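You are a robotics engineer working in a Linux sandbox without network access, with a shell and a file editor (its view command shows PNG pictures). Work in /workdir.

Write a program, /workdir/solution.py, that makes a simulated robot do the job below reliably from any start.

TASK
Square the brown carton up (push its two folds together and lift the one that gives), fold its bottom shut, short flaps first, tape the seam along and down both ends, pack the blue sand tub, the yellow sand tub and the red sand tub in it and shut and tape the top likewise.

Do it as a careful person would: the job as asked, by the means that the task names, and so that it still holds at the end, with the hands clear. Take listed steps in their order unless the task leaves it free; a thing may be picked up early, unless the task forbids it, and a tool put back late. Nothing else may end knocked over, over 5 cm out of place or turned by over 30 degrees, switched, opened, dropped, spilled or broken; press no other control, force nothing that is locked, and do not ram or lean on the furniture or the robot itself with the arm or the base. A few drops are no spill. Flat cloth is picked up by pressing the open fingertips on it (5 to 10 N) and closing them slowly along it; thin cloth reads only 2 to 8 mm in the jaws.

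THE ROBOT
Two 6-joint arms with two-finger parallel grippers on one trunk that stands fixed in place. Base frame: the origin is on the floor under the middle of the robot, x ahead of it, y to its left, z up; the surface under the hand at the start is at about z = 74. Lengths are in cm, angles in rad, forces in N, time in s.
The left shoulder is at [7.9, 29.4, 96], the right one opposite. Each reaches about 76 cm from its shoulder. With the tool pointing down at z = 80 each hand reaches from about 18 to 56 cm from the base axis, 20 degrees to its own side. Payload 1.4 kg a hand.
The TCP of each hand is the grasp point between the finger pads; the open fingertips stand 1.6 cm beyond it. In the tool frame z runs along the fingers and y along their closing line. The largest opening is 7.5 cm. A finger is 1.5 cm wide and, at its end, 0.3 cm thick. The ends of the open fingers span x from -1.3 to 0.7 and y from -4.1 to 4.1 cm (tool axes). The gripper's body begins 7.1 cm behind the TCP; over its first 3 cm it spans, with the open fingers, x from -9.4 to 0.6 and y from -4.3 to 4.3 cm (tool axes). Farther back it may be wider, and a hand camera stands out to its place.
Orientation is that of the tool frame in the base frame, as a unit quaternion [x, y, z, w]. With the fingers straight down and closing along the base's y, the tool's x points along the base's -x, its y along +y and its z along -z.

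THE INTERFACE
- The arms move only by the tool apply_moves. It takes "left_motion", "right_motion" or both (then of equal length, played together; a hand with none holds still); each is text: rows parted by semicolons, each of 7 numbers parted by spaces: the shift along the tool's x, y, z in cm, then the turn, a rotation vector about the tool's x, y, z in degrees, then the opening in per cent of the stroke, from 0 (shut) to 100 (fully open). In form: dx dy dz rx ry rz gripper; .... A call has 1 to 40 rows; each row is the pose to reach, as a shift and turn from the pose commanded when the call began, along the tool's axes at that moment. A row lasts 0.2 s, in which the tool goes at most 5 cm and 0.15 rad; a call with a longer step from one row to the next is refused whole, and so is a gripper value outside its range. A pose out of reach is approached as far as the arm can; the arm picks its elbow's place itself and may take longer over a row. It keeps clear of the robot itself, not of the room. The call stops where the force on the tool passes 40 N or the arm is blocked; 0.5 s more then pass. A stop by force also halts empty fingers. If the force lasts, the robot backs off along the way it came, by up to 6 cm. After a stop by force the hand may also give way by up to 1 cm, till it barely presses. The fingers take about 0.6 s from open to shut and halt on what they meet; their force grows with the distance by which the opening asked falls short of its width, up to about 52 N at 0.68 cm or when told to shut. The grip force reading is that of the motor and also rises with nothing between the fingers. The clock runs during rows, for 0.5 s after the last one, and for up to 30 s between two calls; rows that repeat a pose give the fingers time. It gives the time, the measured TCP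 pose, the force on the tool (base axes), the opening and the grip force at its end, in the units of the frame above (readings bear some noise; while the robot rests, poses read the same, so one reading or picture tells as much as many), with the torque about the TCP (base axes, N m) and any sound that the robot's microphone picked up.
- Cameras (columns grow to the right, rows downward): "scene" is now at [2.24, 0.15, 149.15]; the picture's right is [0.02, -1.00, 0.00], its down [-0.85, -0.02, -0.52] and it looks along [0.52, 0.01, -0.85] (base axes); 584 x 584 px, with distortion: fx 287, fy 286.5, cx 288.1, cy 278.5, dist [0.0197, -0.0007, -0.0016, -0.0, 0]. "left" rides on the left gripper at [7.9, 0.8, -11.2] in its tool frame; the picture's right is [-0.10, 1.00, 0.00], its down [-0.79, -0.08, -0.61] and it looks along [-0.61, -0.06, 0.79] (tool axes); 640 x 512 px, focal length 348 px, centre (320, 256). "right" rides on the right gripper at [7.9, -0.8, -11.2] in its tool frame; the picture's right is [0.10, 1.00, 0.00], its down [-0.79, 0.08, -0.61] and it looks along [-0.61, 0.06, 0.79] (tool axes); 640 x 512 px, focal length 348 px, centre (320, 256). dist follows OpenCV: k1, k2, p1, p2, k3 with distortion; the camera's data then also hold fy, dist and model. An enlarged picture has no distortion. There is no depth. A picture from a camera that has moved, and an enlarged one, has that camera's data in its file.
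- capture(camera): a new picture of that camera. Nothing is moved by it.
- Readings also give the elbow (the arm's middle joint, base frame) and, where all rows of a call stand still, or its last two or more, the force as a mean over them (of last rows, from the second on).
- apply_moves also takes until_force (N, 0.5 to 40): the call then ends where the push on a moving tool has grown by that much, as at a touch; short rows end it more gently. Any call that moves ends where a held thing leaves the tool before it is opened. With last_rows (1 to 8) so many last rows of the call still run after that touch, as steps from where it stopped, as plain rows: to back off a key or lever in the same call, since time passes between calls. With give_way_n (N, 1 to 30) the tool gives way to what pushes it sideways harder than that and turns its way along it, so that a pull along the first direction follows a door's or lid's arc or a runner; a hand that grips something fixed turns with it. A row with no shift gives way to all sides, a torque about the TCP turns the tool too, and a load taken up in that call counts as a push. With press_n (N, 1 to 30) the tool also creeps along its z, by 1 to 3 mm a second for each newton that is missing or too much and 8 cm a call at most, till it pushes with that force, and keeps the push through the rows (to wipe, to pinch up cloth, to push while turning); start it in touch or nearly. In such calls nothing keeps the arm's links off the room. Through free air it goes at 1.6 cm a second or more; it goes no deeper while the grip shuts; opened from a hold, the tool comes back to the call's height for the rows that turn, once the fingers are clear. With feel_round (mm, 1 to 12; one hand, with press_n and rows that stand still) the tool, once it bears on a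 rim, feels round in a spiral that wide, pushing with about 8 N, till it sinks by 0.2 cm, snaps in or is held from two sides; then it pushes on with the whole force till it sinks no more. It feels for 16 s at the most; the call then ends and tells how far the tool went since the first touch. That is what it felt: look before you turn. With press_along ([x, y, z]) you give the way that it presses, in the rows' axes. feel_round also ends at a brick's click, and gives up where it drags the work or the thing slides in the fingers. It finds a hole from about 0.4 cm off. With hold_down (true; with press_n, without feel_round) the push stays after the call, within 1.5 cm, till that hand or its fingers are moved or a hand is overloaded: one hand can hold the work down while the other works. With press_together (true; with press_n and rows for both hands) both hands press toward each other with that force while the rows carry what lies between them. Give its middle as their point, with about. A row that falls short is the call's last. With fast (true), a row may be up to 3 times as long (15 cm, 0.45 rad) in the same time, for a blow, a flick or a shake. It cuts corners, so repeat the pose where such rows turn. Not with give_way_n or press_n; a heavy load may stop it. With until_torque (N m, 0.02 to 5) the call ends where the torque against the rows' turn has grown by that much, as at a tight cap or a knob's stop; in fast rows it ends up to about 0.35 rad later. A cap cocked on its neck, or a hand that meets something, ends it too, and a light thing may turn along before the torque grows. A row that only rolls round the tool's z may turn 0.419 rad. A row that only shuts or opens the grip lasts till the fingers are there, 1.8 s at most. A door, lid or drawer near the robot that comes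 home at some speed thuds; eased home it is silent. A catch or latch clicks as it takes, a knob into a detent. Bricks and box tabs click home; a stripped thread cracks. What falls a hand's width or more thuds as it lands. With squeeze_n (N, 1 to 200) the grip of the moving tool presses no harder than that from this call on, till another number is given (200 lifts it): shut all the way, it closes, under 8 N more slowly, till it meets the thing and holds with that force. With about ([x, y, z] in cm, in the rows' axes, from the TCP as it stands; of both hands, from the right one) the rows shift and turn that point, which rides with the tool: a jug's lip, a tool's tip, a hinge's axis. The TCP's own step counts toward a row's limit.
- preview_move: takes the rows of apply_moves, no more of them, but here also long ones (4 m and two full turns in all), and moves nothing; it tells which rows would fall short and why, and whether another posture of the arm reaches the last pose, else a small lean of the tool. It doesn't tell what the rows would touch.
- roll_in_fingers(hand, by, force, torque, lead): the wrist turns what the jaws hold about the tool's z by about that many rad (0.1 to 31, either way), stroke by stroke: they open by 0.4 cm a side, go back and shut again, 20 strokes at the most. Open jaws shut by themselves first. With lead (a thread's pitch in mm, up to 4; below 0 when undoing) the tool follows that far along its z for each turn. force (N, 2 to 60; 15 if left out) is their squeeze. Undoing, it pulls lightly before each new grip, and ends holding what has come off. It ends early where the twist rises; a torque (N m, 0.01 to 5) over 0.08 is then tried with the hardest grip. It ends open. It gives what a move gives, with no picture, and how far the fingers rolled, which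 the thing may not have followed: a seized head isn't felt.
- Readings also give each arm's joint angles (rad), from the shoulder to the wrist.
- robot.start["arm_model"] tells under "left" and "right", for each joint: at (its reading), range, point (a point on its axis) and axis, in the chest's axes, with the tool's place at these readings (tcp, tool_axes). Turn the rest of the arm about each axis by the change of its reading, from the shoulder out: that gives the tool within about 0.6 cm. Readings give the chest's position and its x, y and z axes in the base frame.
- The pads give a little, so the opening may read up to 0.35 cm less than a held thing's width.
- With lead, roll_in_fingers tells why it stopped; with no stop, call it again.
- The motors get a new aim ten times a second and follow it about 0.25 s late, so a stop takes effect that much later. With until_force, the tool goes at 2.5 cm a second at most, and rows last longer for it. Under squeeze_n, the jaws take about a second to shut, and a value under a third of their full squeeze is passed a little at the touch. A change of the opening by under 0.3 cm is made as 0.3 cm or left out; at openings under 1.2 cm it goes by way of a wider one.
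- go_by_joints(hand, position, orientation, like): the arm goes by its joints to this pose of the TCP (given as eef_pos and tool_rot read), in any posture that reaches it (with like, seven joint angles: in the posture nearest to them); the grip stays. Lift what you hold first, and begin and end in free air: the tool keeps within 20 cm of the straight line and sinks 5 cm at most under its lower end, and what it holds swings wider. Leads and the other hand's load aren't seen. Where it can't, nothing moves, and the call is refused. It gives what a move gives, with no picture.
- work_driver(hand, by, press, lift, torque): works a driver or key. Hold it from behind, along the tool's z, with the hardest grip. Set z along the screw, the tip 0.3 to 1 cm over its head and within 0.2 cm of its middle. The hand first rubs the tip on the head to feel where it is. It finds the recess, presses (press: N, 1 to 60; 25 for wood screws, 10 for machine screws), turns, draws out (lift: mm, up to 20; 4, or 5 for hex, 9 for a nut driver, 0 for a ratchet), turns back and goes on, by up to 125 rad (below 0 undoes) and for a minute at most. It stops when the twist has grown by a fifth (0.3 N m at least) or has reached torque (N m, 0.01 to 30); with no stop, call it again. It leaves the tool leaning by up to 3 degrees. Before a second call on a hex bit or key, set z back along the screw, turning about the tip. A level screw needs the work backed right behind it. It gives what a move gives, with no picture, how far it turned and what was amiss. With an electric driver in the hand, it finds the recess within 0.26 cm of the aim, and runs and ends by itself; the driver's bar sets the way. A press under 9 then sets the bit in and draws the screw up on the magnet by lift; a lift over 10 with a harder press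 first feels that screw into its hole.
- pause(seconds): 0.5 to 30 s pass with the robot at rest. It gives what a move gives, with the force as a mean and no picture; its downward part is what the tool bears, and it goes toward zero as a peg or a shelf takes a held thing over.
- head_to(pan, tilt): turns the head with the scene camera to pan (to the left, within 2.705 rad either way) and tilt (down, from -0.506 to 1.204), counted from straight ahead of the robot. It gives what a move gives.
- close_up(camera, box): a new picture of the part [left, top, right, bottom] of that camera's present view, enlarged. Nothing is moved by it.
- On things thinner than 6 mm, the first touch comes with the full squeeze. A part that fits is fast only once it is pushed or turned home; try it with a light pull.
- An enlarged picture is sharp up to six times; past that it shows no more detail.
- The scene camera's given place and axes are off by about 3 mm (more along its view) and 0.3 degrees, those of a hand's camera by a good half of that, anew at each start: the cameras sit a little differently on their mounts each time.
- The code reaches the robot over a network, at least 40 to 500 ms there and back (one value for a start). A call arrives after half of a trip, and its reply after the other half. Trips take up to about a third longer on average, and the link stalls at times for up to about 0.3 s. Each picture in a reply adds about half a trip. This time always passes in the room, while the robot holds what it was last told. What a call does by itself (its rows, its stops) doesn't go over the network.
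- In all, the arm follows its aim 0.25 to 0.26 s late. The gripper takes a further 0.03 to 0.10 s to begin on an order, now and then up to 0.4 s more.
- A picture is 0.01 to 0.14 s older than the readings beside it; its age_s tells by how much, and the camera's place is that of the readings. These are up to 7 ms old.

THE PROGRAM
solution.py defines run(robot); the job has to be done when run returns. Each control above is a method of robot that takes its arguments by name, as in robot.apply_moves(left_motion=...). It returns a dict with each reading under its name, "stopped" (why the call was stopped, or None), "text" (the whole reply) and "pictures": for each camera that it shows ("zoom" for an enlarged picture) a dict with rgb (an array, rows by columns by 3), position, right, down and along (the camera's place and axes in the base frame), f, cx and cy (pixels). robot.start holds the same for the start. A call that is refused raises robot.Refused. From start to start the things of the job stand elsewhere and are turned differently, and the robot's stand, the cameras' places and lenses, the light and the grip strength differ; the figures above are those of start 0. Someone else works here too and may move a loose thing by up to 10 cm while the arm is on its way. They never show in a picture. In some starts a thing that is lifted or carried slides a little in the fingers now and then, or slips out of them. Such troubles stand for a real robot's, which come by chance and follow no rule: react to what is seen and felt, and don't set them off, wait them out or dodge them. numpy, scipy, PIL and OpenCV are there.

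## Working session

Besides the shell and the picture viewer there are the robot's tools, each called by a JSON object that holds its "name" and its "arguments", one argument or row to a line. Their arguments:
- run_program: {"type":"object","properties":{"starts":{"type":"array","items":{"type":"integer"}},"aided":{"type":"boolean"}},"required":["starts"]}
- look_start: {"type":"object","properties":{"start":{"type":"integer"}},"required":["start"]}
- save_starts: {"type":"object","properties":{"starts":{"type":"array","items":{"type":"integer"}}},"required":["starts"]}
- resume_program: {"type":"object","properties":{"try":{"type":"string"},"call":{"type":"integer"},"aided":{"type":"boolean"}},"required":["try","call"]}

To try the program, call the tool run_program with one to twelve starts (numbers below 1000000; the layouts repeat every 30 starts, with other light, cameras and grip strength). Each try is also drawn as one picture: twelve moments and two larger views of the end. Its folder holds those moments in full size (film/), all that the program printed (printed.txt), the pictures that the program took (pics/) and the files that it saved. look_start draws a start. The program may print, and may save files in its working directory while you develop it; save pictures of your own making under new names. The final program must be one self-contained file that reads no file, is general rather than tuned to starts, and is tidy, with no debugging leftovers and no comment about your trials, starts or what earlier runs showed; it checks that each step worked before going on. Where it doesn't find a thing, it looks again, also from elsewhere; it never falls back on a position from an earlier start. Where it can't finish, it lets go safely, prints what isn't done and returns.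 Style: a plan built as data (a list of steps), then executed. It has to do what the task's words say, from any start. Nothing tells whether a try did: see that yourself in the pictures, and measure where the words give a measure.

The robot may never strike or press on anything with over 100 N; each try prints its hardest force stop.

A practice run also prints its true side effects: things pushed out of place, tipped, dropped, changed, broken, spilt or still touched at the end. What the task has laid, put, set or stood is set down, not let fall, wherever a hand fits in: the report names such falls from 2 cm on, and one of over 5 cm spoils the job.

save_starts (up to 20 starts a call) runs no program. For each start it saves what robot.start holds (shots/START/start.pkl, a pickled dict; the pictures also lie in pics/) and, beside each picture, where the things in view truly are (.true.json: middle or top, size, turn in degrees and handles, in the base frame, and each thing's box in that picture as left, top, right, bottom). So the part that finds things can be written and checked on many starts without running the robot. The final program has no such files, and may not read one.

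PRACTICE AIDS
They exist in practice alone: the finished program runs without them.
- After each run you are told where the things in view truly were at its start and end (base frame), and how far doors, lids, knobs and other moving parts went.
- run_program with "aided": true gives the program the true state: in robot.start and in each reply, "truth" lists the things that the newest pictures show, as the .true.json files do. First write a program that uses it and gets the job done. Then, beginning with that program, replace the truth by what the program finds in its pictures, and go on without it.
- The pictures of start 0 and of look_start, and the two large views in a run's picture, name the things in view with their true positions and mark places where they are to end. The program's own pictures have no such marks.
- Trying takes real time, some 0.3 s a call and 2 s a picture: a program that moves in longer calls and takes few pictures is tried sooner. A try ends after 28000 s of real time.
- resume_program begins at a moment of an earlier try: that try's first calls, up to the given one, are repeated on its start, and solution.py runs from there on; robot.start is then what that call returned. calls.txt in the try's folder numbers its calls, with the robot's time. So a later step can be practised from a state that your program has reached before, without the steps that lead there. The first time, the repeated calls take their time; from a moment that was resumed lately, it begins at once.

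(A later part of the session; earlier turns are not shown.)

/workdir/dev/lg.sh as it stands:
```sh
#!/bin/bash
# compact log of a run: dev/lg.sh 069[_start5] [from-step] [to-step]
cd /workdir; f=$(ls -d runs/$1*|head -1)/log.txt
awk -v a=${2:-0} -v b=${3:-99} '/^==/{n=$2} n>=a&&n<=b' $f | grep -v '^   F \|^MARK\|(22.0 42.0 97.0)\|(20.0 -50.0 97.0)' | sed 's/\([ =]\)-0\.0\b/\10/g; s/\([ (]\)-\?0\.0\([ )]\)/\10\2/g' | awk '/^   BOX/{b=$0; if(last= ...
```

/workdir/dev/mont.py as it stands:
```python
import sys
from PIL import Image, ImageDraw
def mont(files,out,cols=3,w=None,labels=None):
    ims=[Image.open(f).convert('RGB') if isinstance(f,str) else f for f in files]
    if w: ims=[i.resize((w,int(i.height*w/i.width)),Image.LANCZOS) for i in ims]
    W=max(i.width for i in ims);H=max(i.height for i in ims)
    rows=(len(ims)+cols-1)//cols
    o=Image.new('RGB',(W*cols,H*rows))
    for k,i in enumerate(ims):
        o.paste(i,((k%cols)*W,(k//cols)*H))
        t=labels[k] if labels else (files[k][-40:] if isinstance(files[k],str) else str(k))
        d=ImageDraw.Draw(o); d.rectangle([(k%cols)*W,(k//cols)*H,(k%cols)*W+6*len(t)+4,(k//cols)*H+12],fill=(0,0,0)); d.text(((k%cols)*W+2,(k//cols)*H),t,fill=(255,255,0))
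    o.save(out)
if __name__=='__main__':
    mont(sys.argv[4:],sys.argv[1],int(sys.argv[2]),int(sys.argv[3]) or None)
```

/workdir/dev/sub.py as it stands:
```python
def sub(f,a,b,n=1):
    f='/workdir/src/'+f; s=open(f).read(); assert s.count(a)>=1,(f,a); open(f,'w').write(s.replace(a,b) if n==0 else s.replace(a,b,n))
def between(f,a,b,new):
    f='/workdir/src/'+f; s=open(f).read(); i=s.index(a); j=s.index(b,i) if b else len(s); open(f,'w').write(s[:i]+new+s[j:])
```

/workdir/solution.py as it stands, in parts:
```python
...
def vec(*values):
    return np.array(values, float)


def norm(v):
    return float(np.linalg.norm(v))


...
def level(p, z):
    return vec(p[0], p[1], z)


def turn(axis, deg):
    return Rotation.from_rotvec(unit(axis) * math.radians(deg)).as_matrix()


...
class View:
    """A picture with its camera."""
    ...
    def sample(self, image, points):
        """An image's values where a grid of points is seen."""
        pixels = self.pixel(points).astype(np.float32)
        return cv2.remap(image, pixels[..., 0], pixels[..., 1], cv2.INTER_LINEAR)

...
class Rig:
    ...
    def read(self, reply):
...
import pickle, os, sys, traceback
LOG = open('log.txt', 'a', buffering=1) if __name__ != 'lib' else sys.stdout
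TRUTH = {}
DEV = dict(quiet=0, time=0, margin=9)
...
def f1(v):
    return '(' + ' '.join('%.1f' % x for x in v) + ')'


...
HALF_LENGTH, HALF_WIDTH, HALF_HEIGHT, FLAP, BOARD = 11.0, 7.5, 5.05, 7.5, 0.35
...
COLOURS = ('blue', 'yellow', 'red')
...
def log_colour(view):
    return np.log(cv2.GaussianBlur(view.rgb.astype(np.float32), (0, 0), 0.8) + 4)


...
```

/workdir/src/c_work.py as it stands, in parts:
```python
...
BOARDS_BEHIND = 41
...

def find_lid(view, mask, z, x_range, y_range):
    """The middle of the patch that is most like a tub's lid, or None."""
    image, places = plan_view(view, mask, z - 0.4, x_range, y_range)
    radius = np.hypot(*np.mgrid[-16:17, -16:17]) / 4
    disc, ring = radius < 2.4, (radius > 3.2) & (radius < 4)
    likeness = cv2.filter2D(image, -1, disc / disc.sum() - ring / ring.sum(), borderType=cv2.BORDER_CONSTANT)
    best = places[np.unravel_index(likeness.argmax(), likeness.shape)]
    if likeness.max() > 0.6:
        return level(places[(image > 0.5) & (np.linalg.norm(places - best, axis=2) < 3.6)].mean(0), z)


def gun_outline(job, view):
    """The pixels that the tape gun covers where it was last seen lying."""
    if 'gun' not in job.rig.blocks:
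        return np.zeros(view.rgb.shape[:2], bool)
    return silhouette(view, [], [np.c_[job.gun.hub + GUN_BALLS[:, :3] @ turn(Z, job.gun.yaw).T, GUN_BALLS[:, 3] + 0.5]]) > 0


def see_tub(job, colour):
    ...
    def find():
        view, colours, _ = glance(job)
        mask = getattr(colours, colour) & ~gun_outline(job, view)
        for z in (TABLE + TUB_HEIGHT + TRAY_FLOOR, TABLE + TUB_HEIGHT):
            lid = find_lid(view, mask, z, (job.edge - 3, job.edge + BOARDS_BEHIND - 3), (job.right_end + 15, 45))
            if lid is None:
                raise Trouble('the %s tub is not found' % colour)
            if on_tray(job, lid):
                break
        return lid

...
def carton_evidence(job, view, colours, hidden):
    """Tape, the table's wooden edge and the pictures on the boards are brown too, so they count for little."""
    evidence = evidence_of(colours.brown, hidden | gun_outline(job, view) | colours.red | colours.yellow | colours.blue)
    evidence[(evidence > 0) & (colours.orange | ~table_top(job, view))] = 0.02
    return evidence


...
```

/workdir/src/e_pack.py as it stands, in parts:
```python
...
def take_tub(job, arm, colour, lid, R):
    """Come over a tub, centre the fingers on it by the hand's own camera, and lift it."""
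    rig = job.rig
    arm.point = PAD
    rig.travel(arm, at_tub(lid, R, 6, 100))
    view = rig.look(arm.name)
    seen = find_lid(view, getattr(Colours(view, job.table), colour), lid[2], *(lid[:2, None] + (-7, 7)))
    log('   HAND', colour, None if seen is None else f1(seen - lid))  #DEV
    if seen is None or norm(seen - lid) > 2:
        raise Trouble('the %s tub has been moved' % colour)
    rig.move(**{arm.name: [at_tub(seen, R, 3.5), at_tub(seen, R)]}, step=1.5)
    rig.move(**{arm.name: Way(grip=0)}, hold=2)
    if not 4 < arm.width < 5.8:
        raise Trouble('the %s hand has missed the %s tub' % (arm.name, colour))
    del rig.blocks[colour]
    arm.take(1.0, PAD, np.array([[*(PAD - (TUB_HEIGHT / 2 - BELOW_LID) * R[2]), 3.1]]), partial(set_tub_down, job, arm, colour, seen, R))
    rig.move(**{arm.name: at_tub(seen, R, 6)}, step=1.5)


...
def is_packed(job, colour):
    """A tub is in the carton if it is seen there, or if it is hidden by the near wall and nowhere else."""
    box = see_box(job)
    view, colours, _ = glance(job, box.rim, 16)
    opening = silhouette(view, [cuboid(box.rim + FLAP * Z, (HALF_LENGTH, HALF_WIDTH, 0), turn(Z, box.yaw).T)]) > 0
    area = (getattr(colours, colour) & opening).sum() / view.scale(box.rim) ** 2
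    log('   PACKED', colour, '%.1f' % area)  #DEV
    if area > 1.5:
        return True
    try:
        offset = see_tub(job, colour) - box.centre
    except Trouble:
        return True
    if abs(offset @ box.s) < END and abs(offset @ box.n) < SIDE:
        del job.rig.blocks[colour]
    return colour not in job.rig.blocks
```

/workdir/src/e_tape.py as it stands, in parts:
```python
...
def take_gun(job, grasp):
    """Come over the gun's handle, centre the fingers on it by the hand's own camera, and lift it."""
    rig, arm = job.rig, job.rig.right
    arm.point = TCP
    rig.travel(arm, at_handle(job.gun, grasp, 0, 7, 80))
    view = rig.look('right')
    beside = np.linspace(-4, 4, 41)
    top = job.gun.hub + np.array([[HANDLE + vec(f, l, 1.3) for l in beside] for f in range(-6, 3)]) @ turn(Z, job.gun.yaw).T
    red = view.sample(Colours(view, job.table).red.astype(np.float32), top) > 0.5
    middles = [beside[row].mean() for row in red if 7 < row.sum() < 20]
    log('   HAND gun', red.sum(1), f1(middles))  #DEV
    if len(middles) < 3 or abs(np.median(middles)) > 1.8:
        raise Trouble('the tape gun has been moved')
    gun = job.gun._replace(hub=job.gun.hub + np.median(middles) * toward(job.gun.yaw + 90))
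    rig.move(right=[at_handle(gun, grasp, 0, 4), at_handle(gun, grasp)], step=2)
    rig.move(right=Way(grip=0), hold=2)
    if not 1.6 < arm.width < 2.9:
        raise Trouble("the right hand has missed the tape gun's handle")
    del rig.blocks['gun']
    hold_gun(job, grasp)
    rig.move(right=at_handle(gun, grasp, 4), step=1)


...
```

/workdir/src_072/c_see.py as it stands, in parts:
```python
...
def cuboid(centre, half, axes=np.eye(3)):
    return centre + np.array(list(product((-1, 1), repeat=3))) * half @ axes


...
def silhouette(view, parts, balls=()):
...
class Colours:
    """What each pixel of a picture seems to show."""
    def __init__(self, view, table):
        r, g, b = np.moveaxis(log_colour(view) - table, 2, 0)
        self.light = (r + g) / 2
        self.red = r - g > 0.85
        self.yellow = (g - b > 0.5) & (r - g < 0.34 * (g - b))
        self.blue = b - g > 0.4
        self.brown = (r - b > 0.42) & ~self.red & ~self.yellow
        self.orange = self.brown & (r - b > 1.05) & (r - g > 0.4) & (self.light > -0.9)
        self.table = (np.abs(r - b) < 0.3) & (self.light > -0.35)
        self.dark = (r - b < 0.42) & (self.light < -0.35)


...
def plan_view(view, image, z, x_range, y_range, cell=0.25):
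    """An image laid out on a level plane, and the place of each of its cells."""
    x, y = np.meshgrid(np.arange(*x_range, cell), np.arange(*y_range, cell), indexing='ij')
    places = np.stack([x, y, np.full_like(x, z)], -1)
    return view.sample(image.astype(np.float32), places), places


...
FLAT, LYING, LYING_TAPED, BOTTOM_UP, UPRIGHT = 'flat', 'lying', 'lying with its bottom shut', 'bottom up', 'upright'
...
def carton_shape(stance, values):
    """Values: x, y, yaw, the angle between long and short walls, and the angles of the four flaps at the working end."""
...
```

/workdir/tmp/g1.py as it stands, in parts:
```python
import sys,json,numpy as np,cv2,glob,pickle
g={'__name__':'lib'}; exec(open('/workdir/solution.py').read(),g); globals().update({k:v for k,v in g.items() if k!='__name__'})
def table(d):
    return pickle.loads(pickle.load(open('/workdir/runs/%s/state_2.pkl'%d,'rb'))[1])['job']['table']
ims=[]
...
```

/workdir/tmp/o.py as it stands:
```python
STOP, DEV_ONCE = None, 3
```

View /workdir/tmp/m.png

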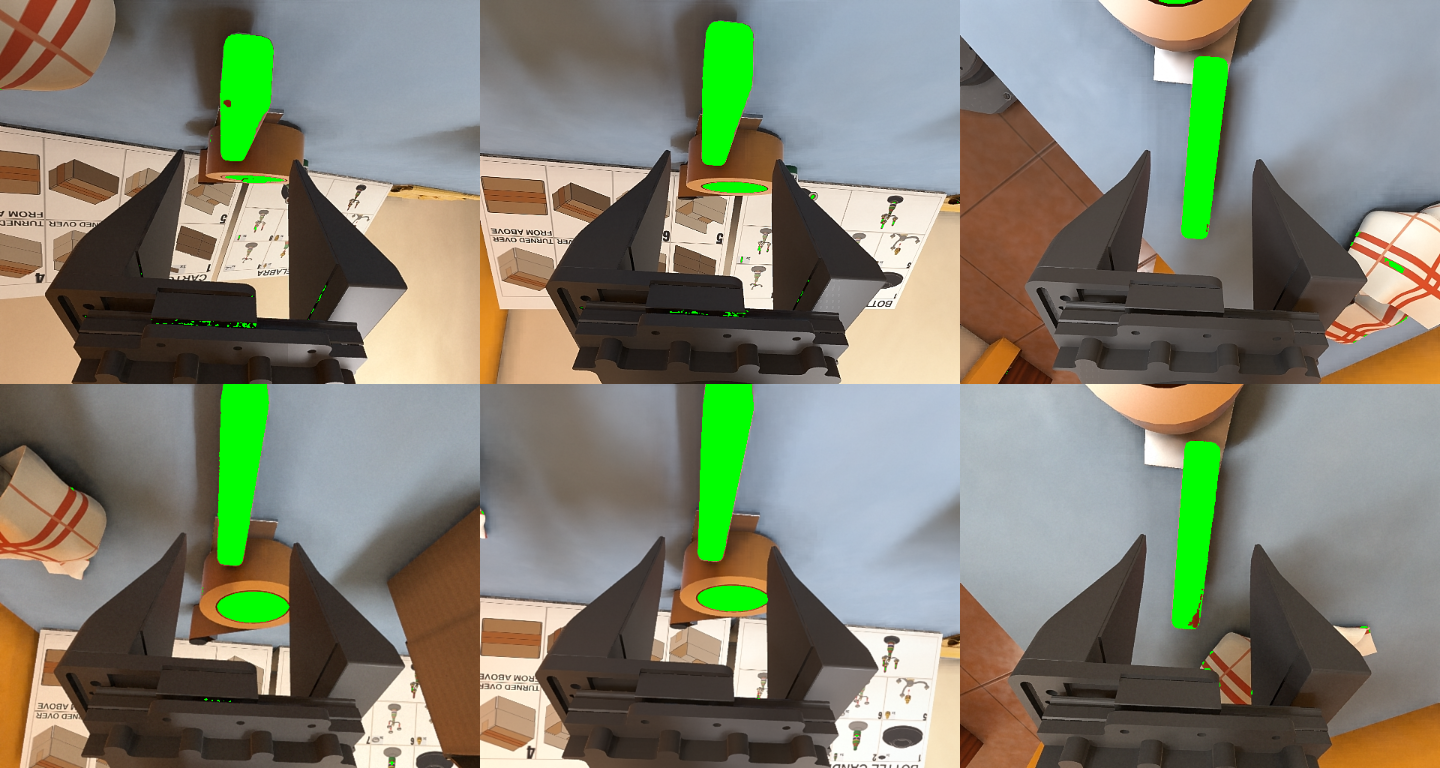

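```bash
cd /workdir && ./py dev/mont.py tmp/m.png 2 760 runs/088_start20/pics/470_zoom.png runs/088_start20/pics/471_scene.png; W=230 dev/lg.sh 088_start20 17 19 | tail -60
```

```text
   CARTON (50.6 -20.6 79.3) yaw 102 roll -0 pitch 0 a 88
t860 r (51.4 -20.7 77.6) e(0.2 0.1 0.3) w6.5 
t863 r (51.9 -23.0 97.9) e(0 -0.1 -0.2) w6.5 
   TUB [50.9, -19.9, 76.5] 0
   BOX upright (51.1 -20.9 102.0 90.7 -12.0 -8.0 0 0.0) misfit 0.03 err (0.5 -0.3 0.2) yaw 0.3 skew 88
   ANG Bbf=90 Btf=-11 Bw=92 fbf=90 ftf=-6 lbf=90 ltf=0 lw=88 rbf=90 rtf=0 rw=88 [58.1, -18.8, 79.2] -78.0 90
   PACKED blue 5.7
== 18 pack the yellow tub
   SEEN red sand tub (59.4 11.7) err (0.6 0)
   SEEN yellow sand tub (53.3 4.1) err (0.7 0)
   direct yellow 3
t880 r (46.5 6.0 87.7) e(0.2 0.1 0.3) w7.5 
t882 r (53.3 4.1 83.6) e(-0.1 -0.1 0.3) w7.5 
   HAND yellow (-0.3 -0.2 0)
t884 r (53.0 3.9 77.6) e(0 0.0 0.5) w7.5 
t885 r (53.0 3.9 77.6) e(0 0 0.5) w5.0 
t887 r (53.0 3.9 83.6) e(-0.1 0 -0.4) w5.0 
t891 r (49.3 -17.2 97.9) e(-0.1 -0.2 0) w5.0 
   CONFIRM (0 0 -0.1 0.3) misfit 0.04 gain 0.00
t895 r (48.7 -14.5 80.4) e(-0.1 -0.2 0.1) w5.0 
t897 r (48.7 -14.5 77.6) e(0 -0.1 0.4) w5.0 
   CARTON (50.6 -20.6 79.3) yaw 102 roll -0 pitch 0 a 88
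t898 r (48.7 -14.5 77.6) e(0 -0.1 0.3) w6.7 
t901 r (49.3 -17.2 97.9) e(-0.2 -0.1 -0.1) w6.7 
   TUB [48.0, -14.0, 76.8] 0
   BOX upright (51.1 -20.9 101.9 90.4 -12.0 -8.0 0 0.0) misfit 0.02 err (0.5 -0.3 0.2) yaw 0.2 skew 88
   ANG Bbf=90 Btf=-11 Bw=92 fbf=90 ftf=-6 lbf=90 ltf=0 lw=88 rbf=90 rtf=0 rw=88 [58.1, -18.8, 79.2] -78.0 90
   PACKED yellow 0.7
   SEEN yellow sand tub (56.9 35.8) err (8.9 49.8)
FAILED 18 pack the yellow tub
== 18 pack the yellow tub
   SEEN red sand tub (59.4 11.7) err (0.6 0)
   SEEN yellow sand tub (56.9 35.7) err (8.9 49.7)
   direct yellow -1.3
   pass yellow left (56.9 35.7 78.2) (50.2 4.0 78.6) 3
t920 l (56.9 35.7 83.2) e(-0.2 0.1 0.3) w7.5 
   HAND yellow None
TROUBLE the yellow tub has been moved [('pack', 1802), ('fetch_tub', 1790), ('take_tub', 1721)]
   BENT 0
   ANG Bbf=90 Btf=-11 Bw=92 fbf=90 ftf=-6 lbf=90 ltf=0 lw=88 rbf=90 rtf=0 rw=88 [58.1, -18.8, 79.2] -78.0 90
   BOX upright (51.1 -20.9 101.9 90.5 -12.0 -8.0 0 0.0) misfit 0.02 err (0.5 -0.3 0.2) yaw 0.1 skew 88
   ANG Bbf=90 Btf=-11 Bw=92 fbf=90 ftf=-6 lbf=90 ltf=0 lw=88 rbf=90 rtf=0 rw=88 [58.1, -18.8, 79.2] -78.0 90
   PACKED yellow 0.7
   SEEN yellow sand tub (56.9 35.7) err (8.9 49.7)
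FAILED 18 pack the yellow tub
== 18 pack the yellow tub
   SEEN red sand tub (59.4 11.6) err (0.6 -0.1)
   SEEN yellow sand tub (55.6 36.0) err (7.6 50.0)
   direct yellow -1.3
   pass yellow left (55.6 36.0 78.2) (50.2 4.0 78.6) 3
t939 l (55.6 36.0 83.2) e(-0.1 0 0.3) w7.5 
   HAND yellow (-4.4 4.7 0)
TROUBLE the yellow tub has been moved [('pack', 1802), ('fetch_tub', 1790), ('take_tub', 1721)]
   BENT
   ANG Bbf=90 Btf=-11 Bw=92 fbf=90 ftf=-6 lbf=90 ltf=0 lw=88 rbf=90 rtf=0 rw=88 [58.1, -18.8, 79.2] -78.0 90
   BOX upright (51.1 -20.9 102.0 90.7 -12.0 -8.0 0 0.0) misfit 0.02 err (0.5 -0.3 0.2) yaw 0.2 skew 88
   ANG Bbf=90 Btf=-11 Bw=92 fbf=90 ftf=-6 lbf=90 ltf=0 lw=88 rbf=90 rtf=0 rw=88 [58.1, -18.8, 79.2] -78.0 90
   PACKED yellow 0.7
   SEEN yellow sand tub (56.9 35.8) err (8.9 49.8)
FAILED 18 pack the yellow tub
```

View /workdir/tmp/m.png

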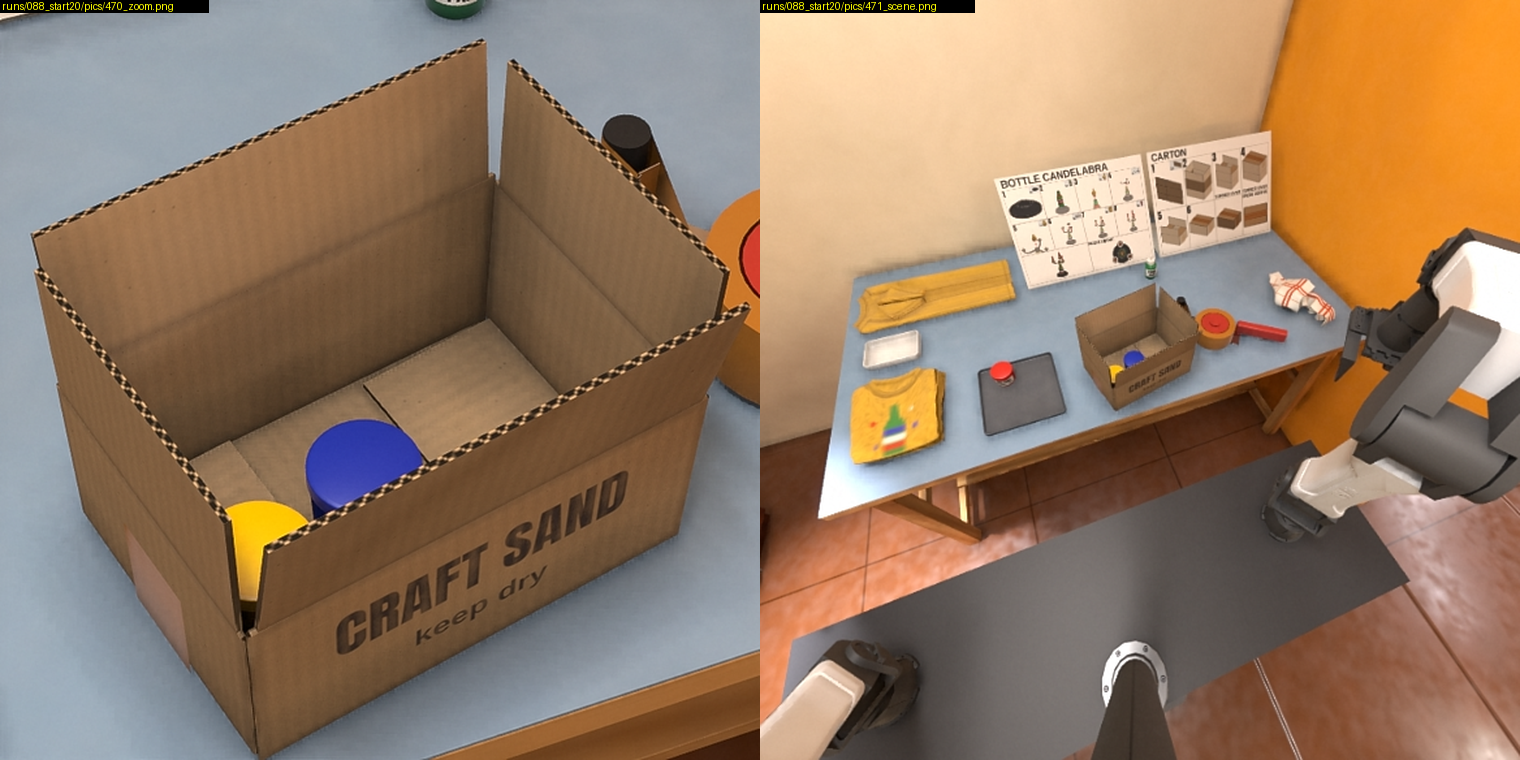

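```bash
cd /workdir && cat > tmp/g2.py <<'E'
import sys,json,numpy as np,cv2,glob,pickle,os
g={'__name__':'lib'}; exec(open('/workdir/solution.py').read(),g); globals().update({k:v for k,v in g.items() if k!='__name__'})
def table(d):
    return pickle.loads(pickle.load(open('%s/state_2.pkl'%d,'rb'))[1])['job']
def load(f):
    j=json.load(open(f.replace('.png','.json'))); j['rgb']=cv2.imread(f)[...,::-1]; return j
for d in sorted(glob.glob('runs/08[0-8]_start*')):
    if not os.path.exists(d+'/state_2.pkl'): continue
    st=pickle.loads(pickle.load(open('%s/state_2.pkl'%d,'rb'))[1])
    f=sorted(glob.glob(d+'/pics/*_scene.png'))[4]
    j=load(f)
    try: v=View(j)
    except Exception as e: print(j.keys()); raise
    L=log_colour(v)-st['job']['table']; r,gg,b=np.moveaxis(L,2,0)
    lid=np.array(st['blocks']['yellow'][2][0])+2.1*Z; tray=np.array(st['blocks']['tray'][2][0])
    P=np.array([[lid+vec(a,c,0) for a in (-1,0,1) for c in (-1,0,1)]])
    A=v.sample(r-gg,P).ravel(),v.sample(gg-b,P).ravel()
    S=np.array([[tray+vec(a,c,2) for a in np.arange(-15,15,.5) for c in np.arange(17,40,.5)]])
    B=v.sample(r-gg,S).ravel(),v.sample(gg-b,S).ravel(); k=B[1]>0.6
    print(d[5:],'lid rg %.2f gb %.2f ratio %.2f'%(np.median(A[0]),np.median(A[1]),np.median(A[0]/A[1])),' shirt n',k.sum(),*( ['gb',np.round(np.percentile(B[1][k],(10,50,95)),2),'ratio',np.round(np.percentile((B[0]/B[1])[k],(5,50,90)),2)] if k.sum()>20 else []))
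E
./py tmp/g2.py 2>&1 | tail -30
```

```text
/workdir/tmp/g2.py:20: RuntimeWarning: invalid value encountered in divide
  print(d[5:],'lid rg %.2f gb %.2f ratio %.2f'%(np.median(A[0]),np.median(A[1]),np.median(A[0]/A[1])),' shirt n',k.sum(),*( ['gb',np.round(np.percentile(B[1][k],(10,50,95)),2),'ratio',np.round(np.percentile((B[0]/B[1])[k],(5,50,90)),2)] if k.sum()>20 else []))
080_start14 lid rg 0.25 gb 1.51 ratio 0.17  shirt n 1482 gb [0.83 1.12 1.21] ratio [0.16 0.33 0.41]
080_start17 lid rg 0.30 gb 1.45 ratio 0.21  shirt n 1500 gb [0.81 1.06 1.16] ratio [0.2  0.36 0.44]
080_start25 lid rg 0.33 gb 1.76 ratio 0.19  shirt n 1567 gb [0.85 1.07 1.22] ratio [0.26 0.36 0.44]
080_start27 lid rg 0.29 gb 1.48 ratio 0.20  shirt n 1475 gb [0.83 1.07 1.22] ratio [0.2  0.35 0.41]
080_start5 lid rg 0.32 gb 1.69 ratio 0.19  shirt n 1393 gb [0.85 1.1  1.27] ratio [0.2  0.36 0.44]
080_start8 lid rg 0.30 gb 1.56 ratio 0.19  shirt n 1375 gb [0.82 1.05 1.15] ratio [0.17 0.35 0.42]
081_start14 lid rg 0.25 gb 1.51 ratio 0.17  shirt n 1475 gb [0.83 1.12 1.21] ratio [0.16 0.33 0.41]
081_start17 lid rg 0.30 gb 1.45 ratio 0.21  shirt n 1500 gb [0.81 1.06 1.16] ratio [0.2  0.36 0.44]
081_start20 lid rg 0.16 gb 1.68 ratio 0.10  shirt n 1525 gb [0.81 1.04 1.15] ratio [0.22 0.36 0.43]
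081_start22 lid rg 0.25 gb 1.23 ratio 0.21  shirt n 1576 gb [0.82 1.07 1.18] ratio [0.22 0.35 0.42]
081_start25 lid rg 0.32 gb 1.76 ratio 0.18  shirt n 1565 gb [0.85 1.07 1.21] ratio [0.23 0.35 0.43]
081_start9 lid rg 0.21 gb 1.16 ratio 0.19  shirt n 1486 gb [0.82 1.07 1.15] ratio [0.2  0.35 0.42]
088_start0 lid rg 0.28 gb 1.59 ratio 0.17  shirt n 1394 gb [0.82 1.07 1.17] ratio [0.17 0.36 0.42]
088_start10 lid rg 0.34 gb 1.95 ratio 0.18  shirt n 1364 gb [0.82 1.09 1.21] ratio [0.22 0.36 0.45]
088_start12 lid rg 0.33 gb 1.89 ratio 0.18  shirt n 1404 gb [0.85 1.11 1.25] ratio [0.2  0.35 0.43]
088_start17 lid rg 0.30 gb 1.45 ratio 0.21  shirt n 1500 gb [0.81 1.06 1.16] ratio [0.2  0.36 0.44]
088_start20 lid rg 0.16 gb 1.68 ratio 0.10  shirt n 1525 gb [0.81 1.04 1.15] ratio [0.22 0.36 0.43]
088_start25 lid rg 0.32 gb 1.77 ratio 0.18  shirt n 1567 gb [0.85 1.07 1.22] ratio [0.25 0.35 0.43]
088_start4 lid rg 0.31 gb 1.51 ratio 0.21  shirt n 1521 gb [0.84 1.08 1.18] ratio [0.18 0.36 0.43]
088_start9 lid rg 0.22 gb 1.16 ratio 0.19  shirt n 1484 gb [0.82 1.07 1.15] ratio [0.2  0.35 0.42]
```

```bash
cd /workdir && cat > tmp/g3.py <<'E'
import sys,json,numpy as np,cv2,glob,pickle,os
g={'__name__':'lib'}; exec(open('/workdir/solution.py').read(),g); globals().update({k:v for k,v in g.items() if k!='__name__'})
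def load(f):
    j=json.load(open(f.replace('.png','.json'))); j['rgb']=cv2.imread(f)[...,::-1]; return j
ims=[]
for d,k in (('088_start20','471'),('088_start9',None),('088_start10',None),('081_start22',None)):
    d='runs/'+d
    st=pickle.loads(pickle.load(open('%s/state_2.pkl'%d,'rb'))[1])
    f=sorted(glob.glob(d+'/pics/*_scene.png'))[4] if k is None else d+'/pics/%s_scene.png'%k
    v=View(load(f))
    L=log_colour(v)-st['job']['table']; r,gg,b=np.moveaxis(L,2,0)
    red=r-gg>0.85
    mustard=(gg-b>0.6)&(r-gg<0.48*(gg-b))
    yellow=mustard&(r-gg<0.28*(gg-b))
    brown=(r-b>0.42)&~red&~mustard
    orange=brown&(r-b>1.05)&(r-gg>0.4)&((r+gg)/2>-0.9)
    o=v.rgb.copy(); o[mustard]=(0,200,0); o[yellow]=(255,255,0); o[brown]=(120,60,160); o[orange]=(255,120,0); o[red]=(255,0,0)
    ims.append(np.hstack([v.rgb[150:420,20:480],o[150:420,20:480]]))
cv2.imwrite('tmp/m.png',np.vstack([np.hstack(ims[:2]),np.hstack(ims[2:])])[...,::-1])
E
./py tmp/g3.py 2>&1 | tail -30
```

```text
(no output)
```

View /workdir/tmp/m.png

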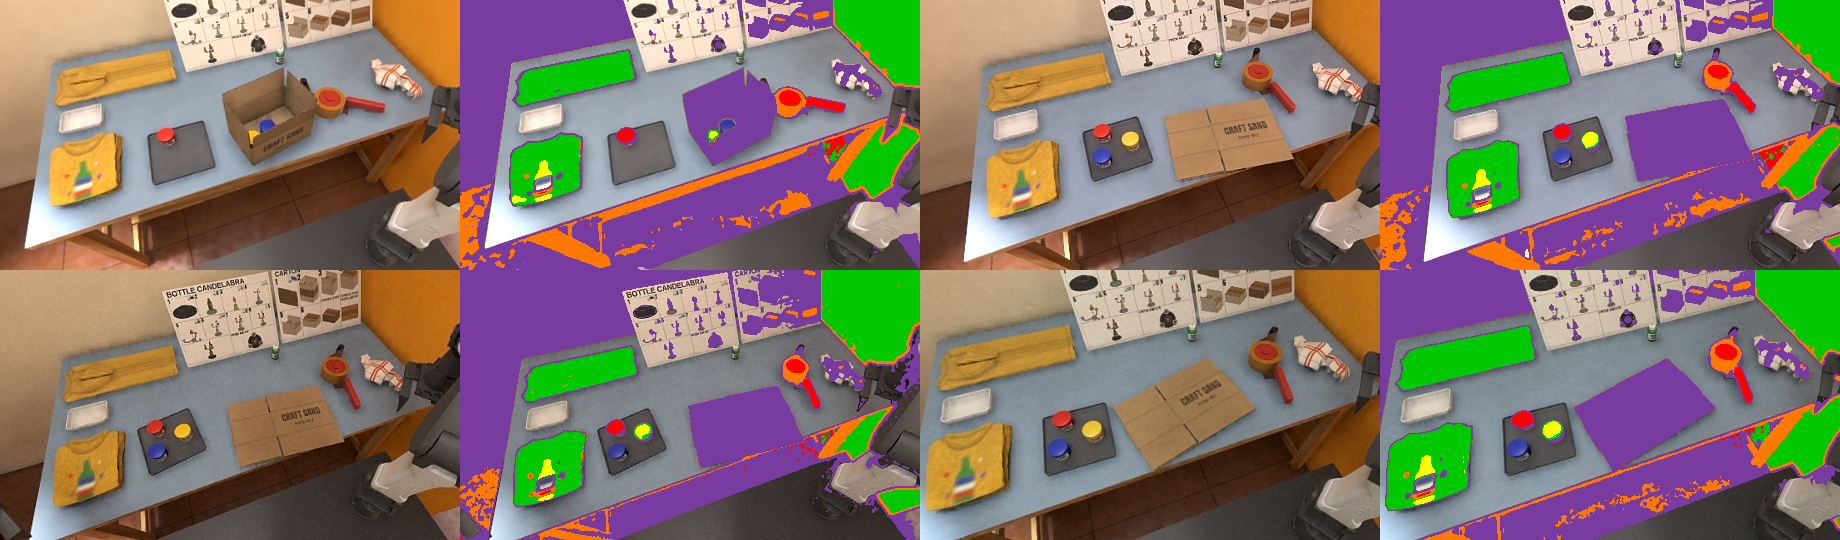

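```bash
cd /workdir && cat > tmp/e.py <<'E'
from sub import *
sub('c_see.py','''        self.yellow = (g - b > 0.5) & (r - g < 0.34 * (g - b))
''','''        self.reddish = self.red | (r - g > 0.4) & (g - b < 0.6 * (r - g))
        self.yellowish = (g - b > 0.55) & (r - g < 0.48 * (g - b))
        self.yellow = self.yellowish & (r - g < 0.34 * (g - b))
''')
sub('c_see.py','''~self.red & ~self.yellow
''','''~self.red & ~self.yellowish
''')
sub('c_work.py','hidden | gun_outline(job, view) | colours.red | colours.yellow | colours.blue','hidden | gun_outline(job, view) | colours.red | colours.yellowish | colours.blue')
between('c_work.py','def find_lid(','def gun_outline','''def find_lid(view, colours, colour, hidden, z, x_range, y_range):
    """The middle of the patch that is most like a lid of this colour and no part of a yellow cloth, or None."""
    mask = getattr(colours, colour) & ~hidden
    (image, places), (around, _) = (plan_view(view, m, z - 0.4, x_range, y_range) for m in (mask, mask | colours.yellowish))
    radius = np.hypot(*np.mgrid[-16:17, -16:17]) / 4
    disc, ring = (cv2.filter2D(m, -1, zone / zone.sum(), borderType=cv2.BORDER_CONSTANT)
                  for m, zone in ((image, radius < 2.4), (around, (radius > 3.2) & (radius < 4))))
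    likeness = disc - ring
    best = places[np.unravel_index(likeness.argmax(), likeness.shape)]
    DEV['like'] = likeness.max()  #DEV
    if likeness.max() > 0.55:
        return level(places[(image > 0.5) & (np.linalg.norm(places - best, axis=2) < 3.6)].mean(0), z)


''')
sub('c_work.py','''        mask = getattr(colours, colour) & ~gun_outline(job, view)
''','')
sub('c_work.py','''find_lid(view, mask, z, (job.edge - 3, job.edge + BOARDS_BEHIND - 3), (job.right_end + 15, 45))''','''find_lid(view, colours, colour, gun_outline(job, view), z,
                           (job.edge - 3, job.edge + BOARDS_BEHIND - 3), (job.right_end + 15, 45))''')
sub('e_pack.py','''find_lid(view, getattr(Colours(view, job.table), colour), lid[2],''','''find_lid(view, Colours(view, job.table), colour, np.False_, lid[2],''')
sub('e_pack.py','''silhouette(view, [cuboid(box.rim + FLAP * Z, (HALF_LENGTH, HALF_WIDTH, 0), turn(Z, box.yaw).T)]) > 0''','''silhouette(view, [np.vstack(carton_shape(UPRIGHT, job.carton)[1:])]) > 0''')
sub('e_tape.py','Colours(view, job.table).red.astype','Colours(view, job.table).reddish.astype')
E
PYTHONPATH=dev ./py tmp/e.py && dev/cat.sh tmp/o.py && cat > tmp/g4.py <<'E'
import sys,json,numpy as np,cv2,glob,pickle,os
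g={'__name__':'lib'}; exec(open('/workdir/solution.py').read(),g); globals().update({k:v for k,v in g.items() if k!='__name__'})
def load(f):
    j=json.load(open(f.replace('.png','.json'))); j['rgb']=cv2.imread(f)[...,::-1]; return j
for d in sorted(glob.glob('runs/08[08]_start*')):
    if not os.path.exists(d+'/state_2.pkl'): continue
    st=pickle.loads(pickle.load(open('%s/state_2.pkl'%d,'rb'))[1]); J=st['job']
    fs=sorted(glob.glob(d+'/pics/*_scene.png'),key=lambda f:int(os.path.basename(f).split('_')[0]))
    out=[]
    for f in (fs[4],fs[-2]):
        v=View(load(f)); c=Colours(v,J['table'])
        for col in COLOURS:
            p=find_lid(v,c,col,np.False_,78.6,(J['edge']-3,J['edge']+38),(-20,45))
            out.append('%s %.2f'%(col[0],DEV['like'])+('' if p is None else f1(p[:2]-np.array(st['blocks'][col][2][0])[:2])))
        out.append('|')
    print(d[5:],*out)
E
./py tmp/g4.py
```

```text
080_start14 b 1.00(0.0 -0.0) y 0.90(0.0 -0.0) r 1.00(0.0 0.0) | b 1.00(0.0 0.0) y 0.90(0.9 1.4) r 1.00(-0.0 -0.0) |
080_start17 b 1.00(-0.0 0.0) y 0.87(0.0 0.0) r 1.00(0.0 -0.0) | b 1.00(0.2 0.7) y 0.88(0.0 0.6) r 1.00(0.2 0.5) |
080_start25 b 0.95(-0.0 -0.0) y 0.97(0.0 -0.0) r 0.96(-0.0 -0.0) | b 0.95(0.0 0.0) y 0.97(0.0 0.0) r 0.96(-0.0 -0.0) |
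080_start27 b 0.91(-0.0 0.0) y 0.94(0.0 -0.0) r 0.91(0.0 0.0) | b 0.00 y 0.28 r 0.00 |
080_start5 b 0.92(0.0 -0.0) y 0.96(-0.0 -0.0) r 0.93(-0.0 0.0) | b 0.00 y 0.13 r 0.00 |
080_start8 b 0.98(-0.0 -0.0) y 0.92(-0.0 -0.0) r 0.99(0.0 0.0) | b 0.00 y 0.21 r 0.00 |
088_start0 b 0.96(-0.0 0.0) y 0.96(0.0 0.0) r 0.97(0.0 0.0) | b 0.00 y 0.15 r 0.00 |
088_start10 b 0.99(0.0 0.0) y 0.94(0.0 0.0) r 1.00(0.0 0.0) | b 0.00 y 0.17 r 0.00 |
088_start12 b 0.98(0.0 0.0) y 0.94(0.0 -0.0) r 0.99(0.0 0.0) | b 0.00 y 0.24 r 0.00 |
088_start17 b 1.00(-0.0 0.0) y 0.87(0.0 0.0) r 1.00(0.0 -0.0) | b 0.77(-0.9 -0.4) y 0.00 r 0.00 |
088_start20 b 0.99(0.0 0.0) y 0.93(-0.0 0.0) r 0.99(0.0 0.0) | b 0.43 y 0.47 r 1.00(0.0 0.0) |
088_start25 b 0.94(-0.0 0.0) y 0.97(-0.0 0.0) r 0.95(-0.0 0.0) | b 0.00 y 0.19 r 0.00 |
088_start4 b 0.97(0.0 0.0) y 0.95(0.0 -0.0) r 0.98(-0.0 0.0) | b 0.97(-0.0 -0.0) y 0.94(0.0 -0.0) r 0.98(0.0 -0.0) |
088_start9 b 1.00(0.0 -0.0) y 0.95(-0.0 0.0) r 1.00(0.0 0.0) | b 0.00 y 0.30 r 0.00 |
```

```bash
cd /workdir && for s in 17 10 20 25 9 0 12; do echo "#### $s"; grep -v '^   F \|^MARK' runs/088_start$s/log.txt | awk '/^== (12|25)/{p=1;print;next} /^==/{p=0} p' | grep '^==\|-> s\|TROUBLE' | awk '/^==/{print;n=0;next} /TROUBLE/{print substr($0,1,80);next} {n++; if($0 ~ /-18.3|-36.7|-55.0|-46|-41|-38|-35|-40|-43|-51/) next; print}' | sed 's/ 0\.0 / 0 /g; s/ n -\?[0-9.]*//; s/^t[0-9]* //' | cut -c1-70 | tr '\n' ';' | sed 's/==/\n==/g' ; echo; done
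```

```text
#### 17

== 12 tape the bottom;TROUBLE a move was stopped: stopped in row 11 (left hand): the arm was;
== 12 tape the bottom;(-3.0 -5.0) -> s -2.96 z -5.04  ;(-1.8 -5.0 0 2.5) -> s -1.52 z -4.97  ;(-1.5 -5.0 0 3.8) -> s -1.20 z -4.86  rip;(-1.2 -2.0 0 3.8) -> s -0.67 z -1.98  ;(-1.2 -1.5 0 3.8) -> s -0.61 z -1.27  ;(-1.2 -1.1 0 3.8) -> s -0.55 z -1.09  ;(-1.2 -0.7 0 3.8) -> s -0.51 z -0.66  ;(-1.2 -0.3 0 3.8) -> s -0.45 z -0.30  ;(-1.2 0.1 0 3.8) -> s -0.41 z 0.27  ;(-1.2 0.5 0 3.8) -> s 4.87 z 0.83  rip;(4.9 1.3 0 0.0 6.0) -> s 5.60 z 0.62  snap, rip;(7.3 0.6 0 0.5 6.0) -> s 7.03 z 0.58  ;
== 12 tape the bottom;(-3.0 -5.0) -> s -3.04 z -5.00  ;(-1.8 -5.0 0 2.5) -> s -1.43 z -5.09  ;(-1.4 -5.0 0 3.8) -> s -1.05 z -4.89  ;(-1.1 -2.0 0 3.8) -> s -0.30 z -1.85  ;TROUBLE the tape does not stick to the end wall [('tape', 2077), ('sta;
#### 10

== 12 tape the bottom;(-3.0 -5.0) -> s -3.17 z -5.06  ;(-1.8 -5.0 0 2.5) -> s -1.49 z -4.90  ;(-1.5 -5.0 0 3.8) -> s -1.32 z -5.00  ;(-1.3 -2.0 0 3.8) -> s -1.24 z -2.24  rip;(-1.3 -1.5 0 3.8) -> s -1.27 z -1.31  rip;(-1.3 -1.1 0 3.8) -> s -1.28 z -1.13  ;(-1.3 -0.7 0 3.8) -> s -0.95 z -0.42  rip;(-1.3 -0.3 0 3.8) -> s -0.21 z 0.35  ;(-1.3 0.1 0 3.8) -> s 5.16 z 0.46  ;(5.2 0.9 0 0.0 6.0) -> s 5.46 z 0.42  snap, rip;(7.2 0.4 0 0.5 6.0) -> s 6.92 z 0.37  rip;
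== 12 tape the bottom;(-3.0 -5.0) -> s -3.07 z -4.97  ;(-1.8 -5.0 0 2.5) -> s -1.52 z -4.93  ;(-1.5 -5.0 0 3.8) -> s -1.26 z -4.93  rip;(-1.3 -2.0 0 3.8) -> s -1.24 z -2.31  rip;(-1.3 -1.5 0 3.8) -> s -1.25 z -1.74  ;(-1.3 -1.1 0 3.8) -> s -1.23 z -1.31  ;(-1.3 -0.7 0 3.8) -> s -0.78 z -0.26  rip;(-1.3 -0.3 0 3.8) -> s 2.36 z 0.48  ;(2.4 0.5 0 0.0 6.0) -> s 4.20 z 0.26  rip;(7.2 0.3 0 0.5 6.0) -> s 6.87 z 0.32  rip;
== 25 tape the top;(-3.0 -5.0) -> s -3.18 z -4.85  ;(-1.8 -5.0 0 2.5) -> s -1.59 z -4.87  ;(-1.6 -5.0 0 3.8) -> s -1.35 z -5.12  rip;(-1.4 -2.0 0 3.8) -> s -1.34 z -2.19  rip;(-1.4 -1.5 0 3.8) -> s -1.40 z -1.68  ;(-1.4 -1.1 0 3.8) -> s -1.34 z -1.36  ;(-1.4 -0.7 0 3.8) -> s -1.06 z -0.66  rip;(-1.4 -0.3 0 3.8) -> s 3.48 z 0.21  ;(3.5 0.5 0 0.0 6.0) -> s 4.72 z 0.07  rip;(7.1 0.1 0 0.5 6.0) -> s 6.94 z 0.12  rip;
#### 20

== 12 tape the bottom;(-3.0 -5.0) -> s -3.00 z -4.95  ;(-1.8 -5.0 0 2.5) -> s -1.47 z -5.00  ;(-1.5 -5.0 0 3.8) -> s -1.28 z -5.08  rip;(-1.3 -2.0 0 3.8) -> s -0.99 z -1.75  ;(-1.3 -1.5 0 3.8) -> s -0.85 z -1.28  ;(-1.3 -1.1 0 3.8) -> s -0.82 z -0.92  ;(-1.3 -0.7 0 3.8) -> s -0.75 z -0.64  ;(-1.3 -0.3 0 3.8) -> s -0.45 z 0.16  ;(-1.3 0.1 0 3.8) -> s 1.14 z 1.09  snap, rip;(1.7 0.9 0 0.0 6.0) -> s 3.54 z 0.83  rip;(7.2 0.8 0 0.5 6.0) -> s 6.93 z 0.85  rip;
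#### 25

== 12 tape the bottom;(-3.0 -5.0) -> s -3.32 z -4.96  ;(-1.8 -5.0 0 2.5) -> s -1.46 z -4.90  ;(-1.5 -5.0 0 3.8) -> s -1.34 z -4.89  rip;(-1.3 -2.0 0 3.8) -> s -1.26 z -2.25  ;(-1.3 -1.5 0 3.8) -> s -1.25 z -1.65  ;(-1.3 -1.1 0 3.8) -> s -1.27 z -1.20  ;(-1.3 -0.7 0 3.8) -> s -1.24 z -0.68  ;(-1.3 -0.3 0 3.8) -> s -0.69 z 0.14  ;(-1.3 0.1 0 3.8) -> s 1.96 z 0.74  rip;(2.0 0.9 0 0.0 6.0) -> s 3.67 z 0.55  rip;(7.2 0.6 0 0.5 6.0) -> s 6.63 z 0.58  rip;
== 25 tape the top;(-3.0 -5.0) -> s -3.20 z -4.90  ;(-1.8 -5.0 0 2.5) -> s -1.62 z -4.95  ;(-1.6 -5.0 0 3.8) -> s -1.45 z -4.99  rip;(-1.5 -2.0 0 3.8) -> s -1.42 z -2.29  rip;(-1.5 -1.5 0 3.8) -> s -1.40 z -1.81  ;(-1.5 -1.1 0 3.8) -> s -1.44 z -1.58  ;(-1.5 -0.7 0 3.8) -> s -1.39 z -1.06  ;(-1.5 -0.3 0 3.8) -> s -0.11 z 0.27  ;(1.5 0.5 0 0.0 6.0) -> s 3.23 z 0.13  rip, rip;(7.0 0.1 0 0.5 6.0) -> s 6.58 z 0.14  rip;
#### 9

== 12 tape the bottom;(-3.0 -5.0) -> s -3.27 z -4.77  ;(-1.8 -5.0 0 2.5) -> s -1.60 z -4.78  ;(-1.6 -5.0 0 3.8) -> s -1.42 z -4.75  rip;(-1.4 -2.0 0 3.8) -> s -1.38 z -2.34  rip;(-1.4 -1.5 0 3.8) -> s -1.37 z -1.69  ;(-1.4 -1.1 0 3.8) -> s -1.36 z -0.99  ;(-1.4 -0.7 0 3.8) -> s -0.98 z -0.25  ;(-1.4 -0.3 0 3.8) -> s 0.45 z 0.72  rip;(1.6 0.5 0 0.0 6.0) -> s 3.54 z 0.53  rip;(7.1 0.5 0 0.5 6.0) -> s 6.58 z 0.58  rip;
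== 25 tape the top;(-3.0 -5.0) -> s -3.43 z -5.03  ;(-1.8 -5.0 0 2.5) -> s -1.60 z -4.78  ;(-1.6 -5.0 0 3.8) -> s -1.40 z -4.83  rip;(-1.4 -2.0 0 3.8) -> s -1.38 z -2.17  rip;(-1.4 -1.5 0 3.8) -> s -1.42 z -1.72  ;(-1.4 -1.1 0 3.8) -> s -1.39 z -1.46  ;(-1.4 -0.7 0 3.8) -> s -1.42 z -1.17  ;(-1.4 -0.3 0 3.8) -> s -1.31 z -0.62  ;(-1.4 0.1 0 3.8) -> s 3.15 z 0.61  rip;(3.1 0.9 0 0.0 6.0) -> s 4.57 z 0.43  rip;(7.1 0.4 0 0.5 6.0) -> s 6.86 z 0.49  rip;
#### 0

== 12 tape the bottom;(-3.0 -5.0) -> s -3.23 z -4.77  ;(-1.8 -5.0 0 2.5) -> s -1.43 z -4.79  ;(-1.4 -5.0 0 3.8) -> s -1.24 z -4.76  rip;(-1.2 -2.0 0 3.8) -> s -1.23 z -1.84  rip;(-1.2 -1.5 0 3.8) -> s -1.23 z -1.39  ;(-1.2 -1.1 0 3.8) -> s -1.21 z -0.92  ;(-1.2 -0.7 0 3.8) -> s -0.64 z 0.04  rip;(-1.2 -0.3 0 3.8) -> s -0.45 z 0.36  ;(-1.2 0.1 0 3.8) -> s 5.08 z 0.75  rip;(5.1 0.9 0 0.0 6.0) -> s 5.59 z 0.62  rip;(7.3 0.6 0 0.5 6.0) -> s 6.75 z 0.60  rip;
== 25 tape the top;(-3.0 -5.0) -> s -3.28 z -4.89  ;(-1.8 -5.0 0 2.5) -> s -1.56 z -4.88  ;(-1.6 -5.0 0 3.8) -> s -1.41 z -4.97  rip;(-1.4 -2.0 0 3.8) -> s -1.38 z -2.14  rip;(-1.4 -1.5 0 3.8) -> s -1.34 z -1.70  ;(-1.4 -1.1 0 3.8) -> s -1.37 z -1.44  ;(-1.4 -0.7 0 3.8) -> s -1.35 z -0.88  ;(-1.4 -0.3 0 3.8) -> s -0.46 z 0.28  ;(-1.4 0.1 0 3.8) -> s 4.03 z 0.55  rip;(4.0 0.9 0 0.0 6.0) -> s 4.83 z 0.44  rip;(7.1 0.4 0 0.5 6.0) -> s 6.84 z 0.41  rip;
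#### 12

== 12 tape the bottom;(-3.0 -5.0) -> s -3.09 z -5.04  ;(-1.8 -5.0 0 2.5) -> s -1.41 z -4.91  ;(-1.4 -5.0 0 3.8) -> s -1.17 z -4.91  rip;(-1.2 -2.0 0 3.8) -> s -1.16 z -2.03  rip;(-1.2 -1.5 0 3.8) -> s -1.18 z -1.50  ;(-1.2 -1.1 0 3.8) -> s -1.18 z -1.01  ;(-1.2 -0.7 0 3.8) -> s -0.77 z -0.25  rip;(-1.2 -0.3 0 3.8) -> s 2.80 z 0.53  rip;(2.8 0.5 0 0.0 6.0) -> s 4.38 z 0.38  ;(7.3 0.4 0 0.5 6.0) -> s 6.83 z 0.42  rip;
== 25 tape the top;(-3.0 -5.0) -> s -3.23 z -4.90  ;(-1.8 -5.0 0 2.5) -> s -1.39 z -4.96  ;(-1.4 -5.0 0 3.8) -> s -1.15 z -4.97  rip;(-1.2 -2.0 0 3.8) -> s -1.20 z -2.14  rip;(-1.2 -1.5 0 3.8) -> s -1.20 z -1.73  ;(-1.2 -1.1 0 3.8) -> s -1.21 z -1.35  ;(-1.2 -0.7 0 3.8) -> s -0.63 z -0.39  rip;(-1.2 -0.3 0 3.8) -> s 1.68 z 0.34  ;(1.8 0.5 0 0.0 6.0) -> s 3.53 z 0.18  rip;(7.3 0.2 0 0.5 6.0) -> s 6.99 z 0.16  rip;
== 25 tape the top;(-3.0 -5.0) -> s -3.26 z -4.95  ;(-1.8 -5.0 0 2.5) -> s -1.39 z -4.80  ;(-1.4 -5.0 0 3.8) -> s -1.15 z -4.81  rip;(-1.2 -2.0 0 3.8) -> s -1.17 z -2.13  rip;(-1.2 -1.5 0 3.8) -> s -1.19 z -1.77  ;(-1.2 -1.1 0 3.8) -> s -1.19 z -1.43  ;(-1.2 -0.7 0 3.8) -> s -0.50 z -0.23  rip;(-1.2 -0.3 0 3.8) -> s -0.32 z 0.04  ;(-1.2 0.1 0 3.8) -> s 4.56 z 0.38  rip;(4.6 0.9 0 0.0 6.0) -> s 5.19 z 0.22  rip;(7.3 0.2 0 0.5 6.0) -> s 7.10 z 0.26  rip;
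```

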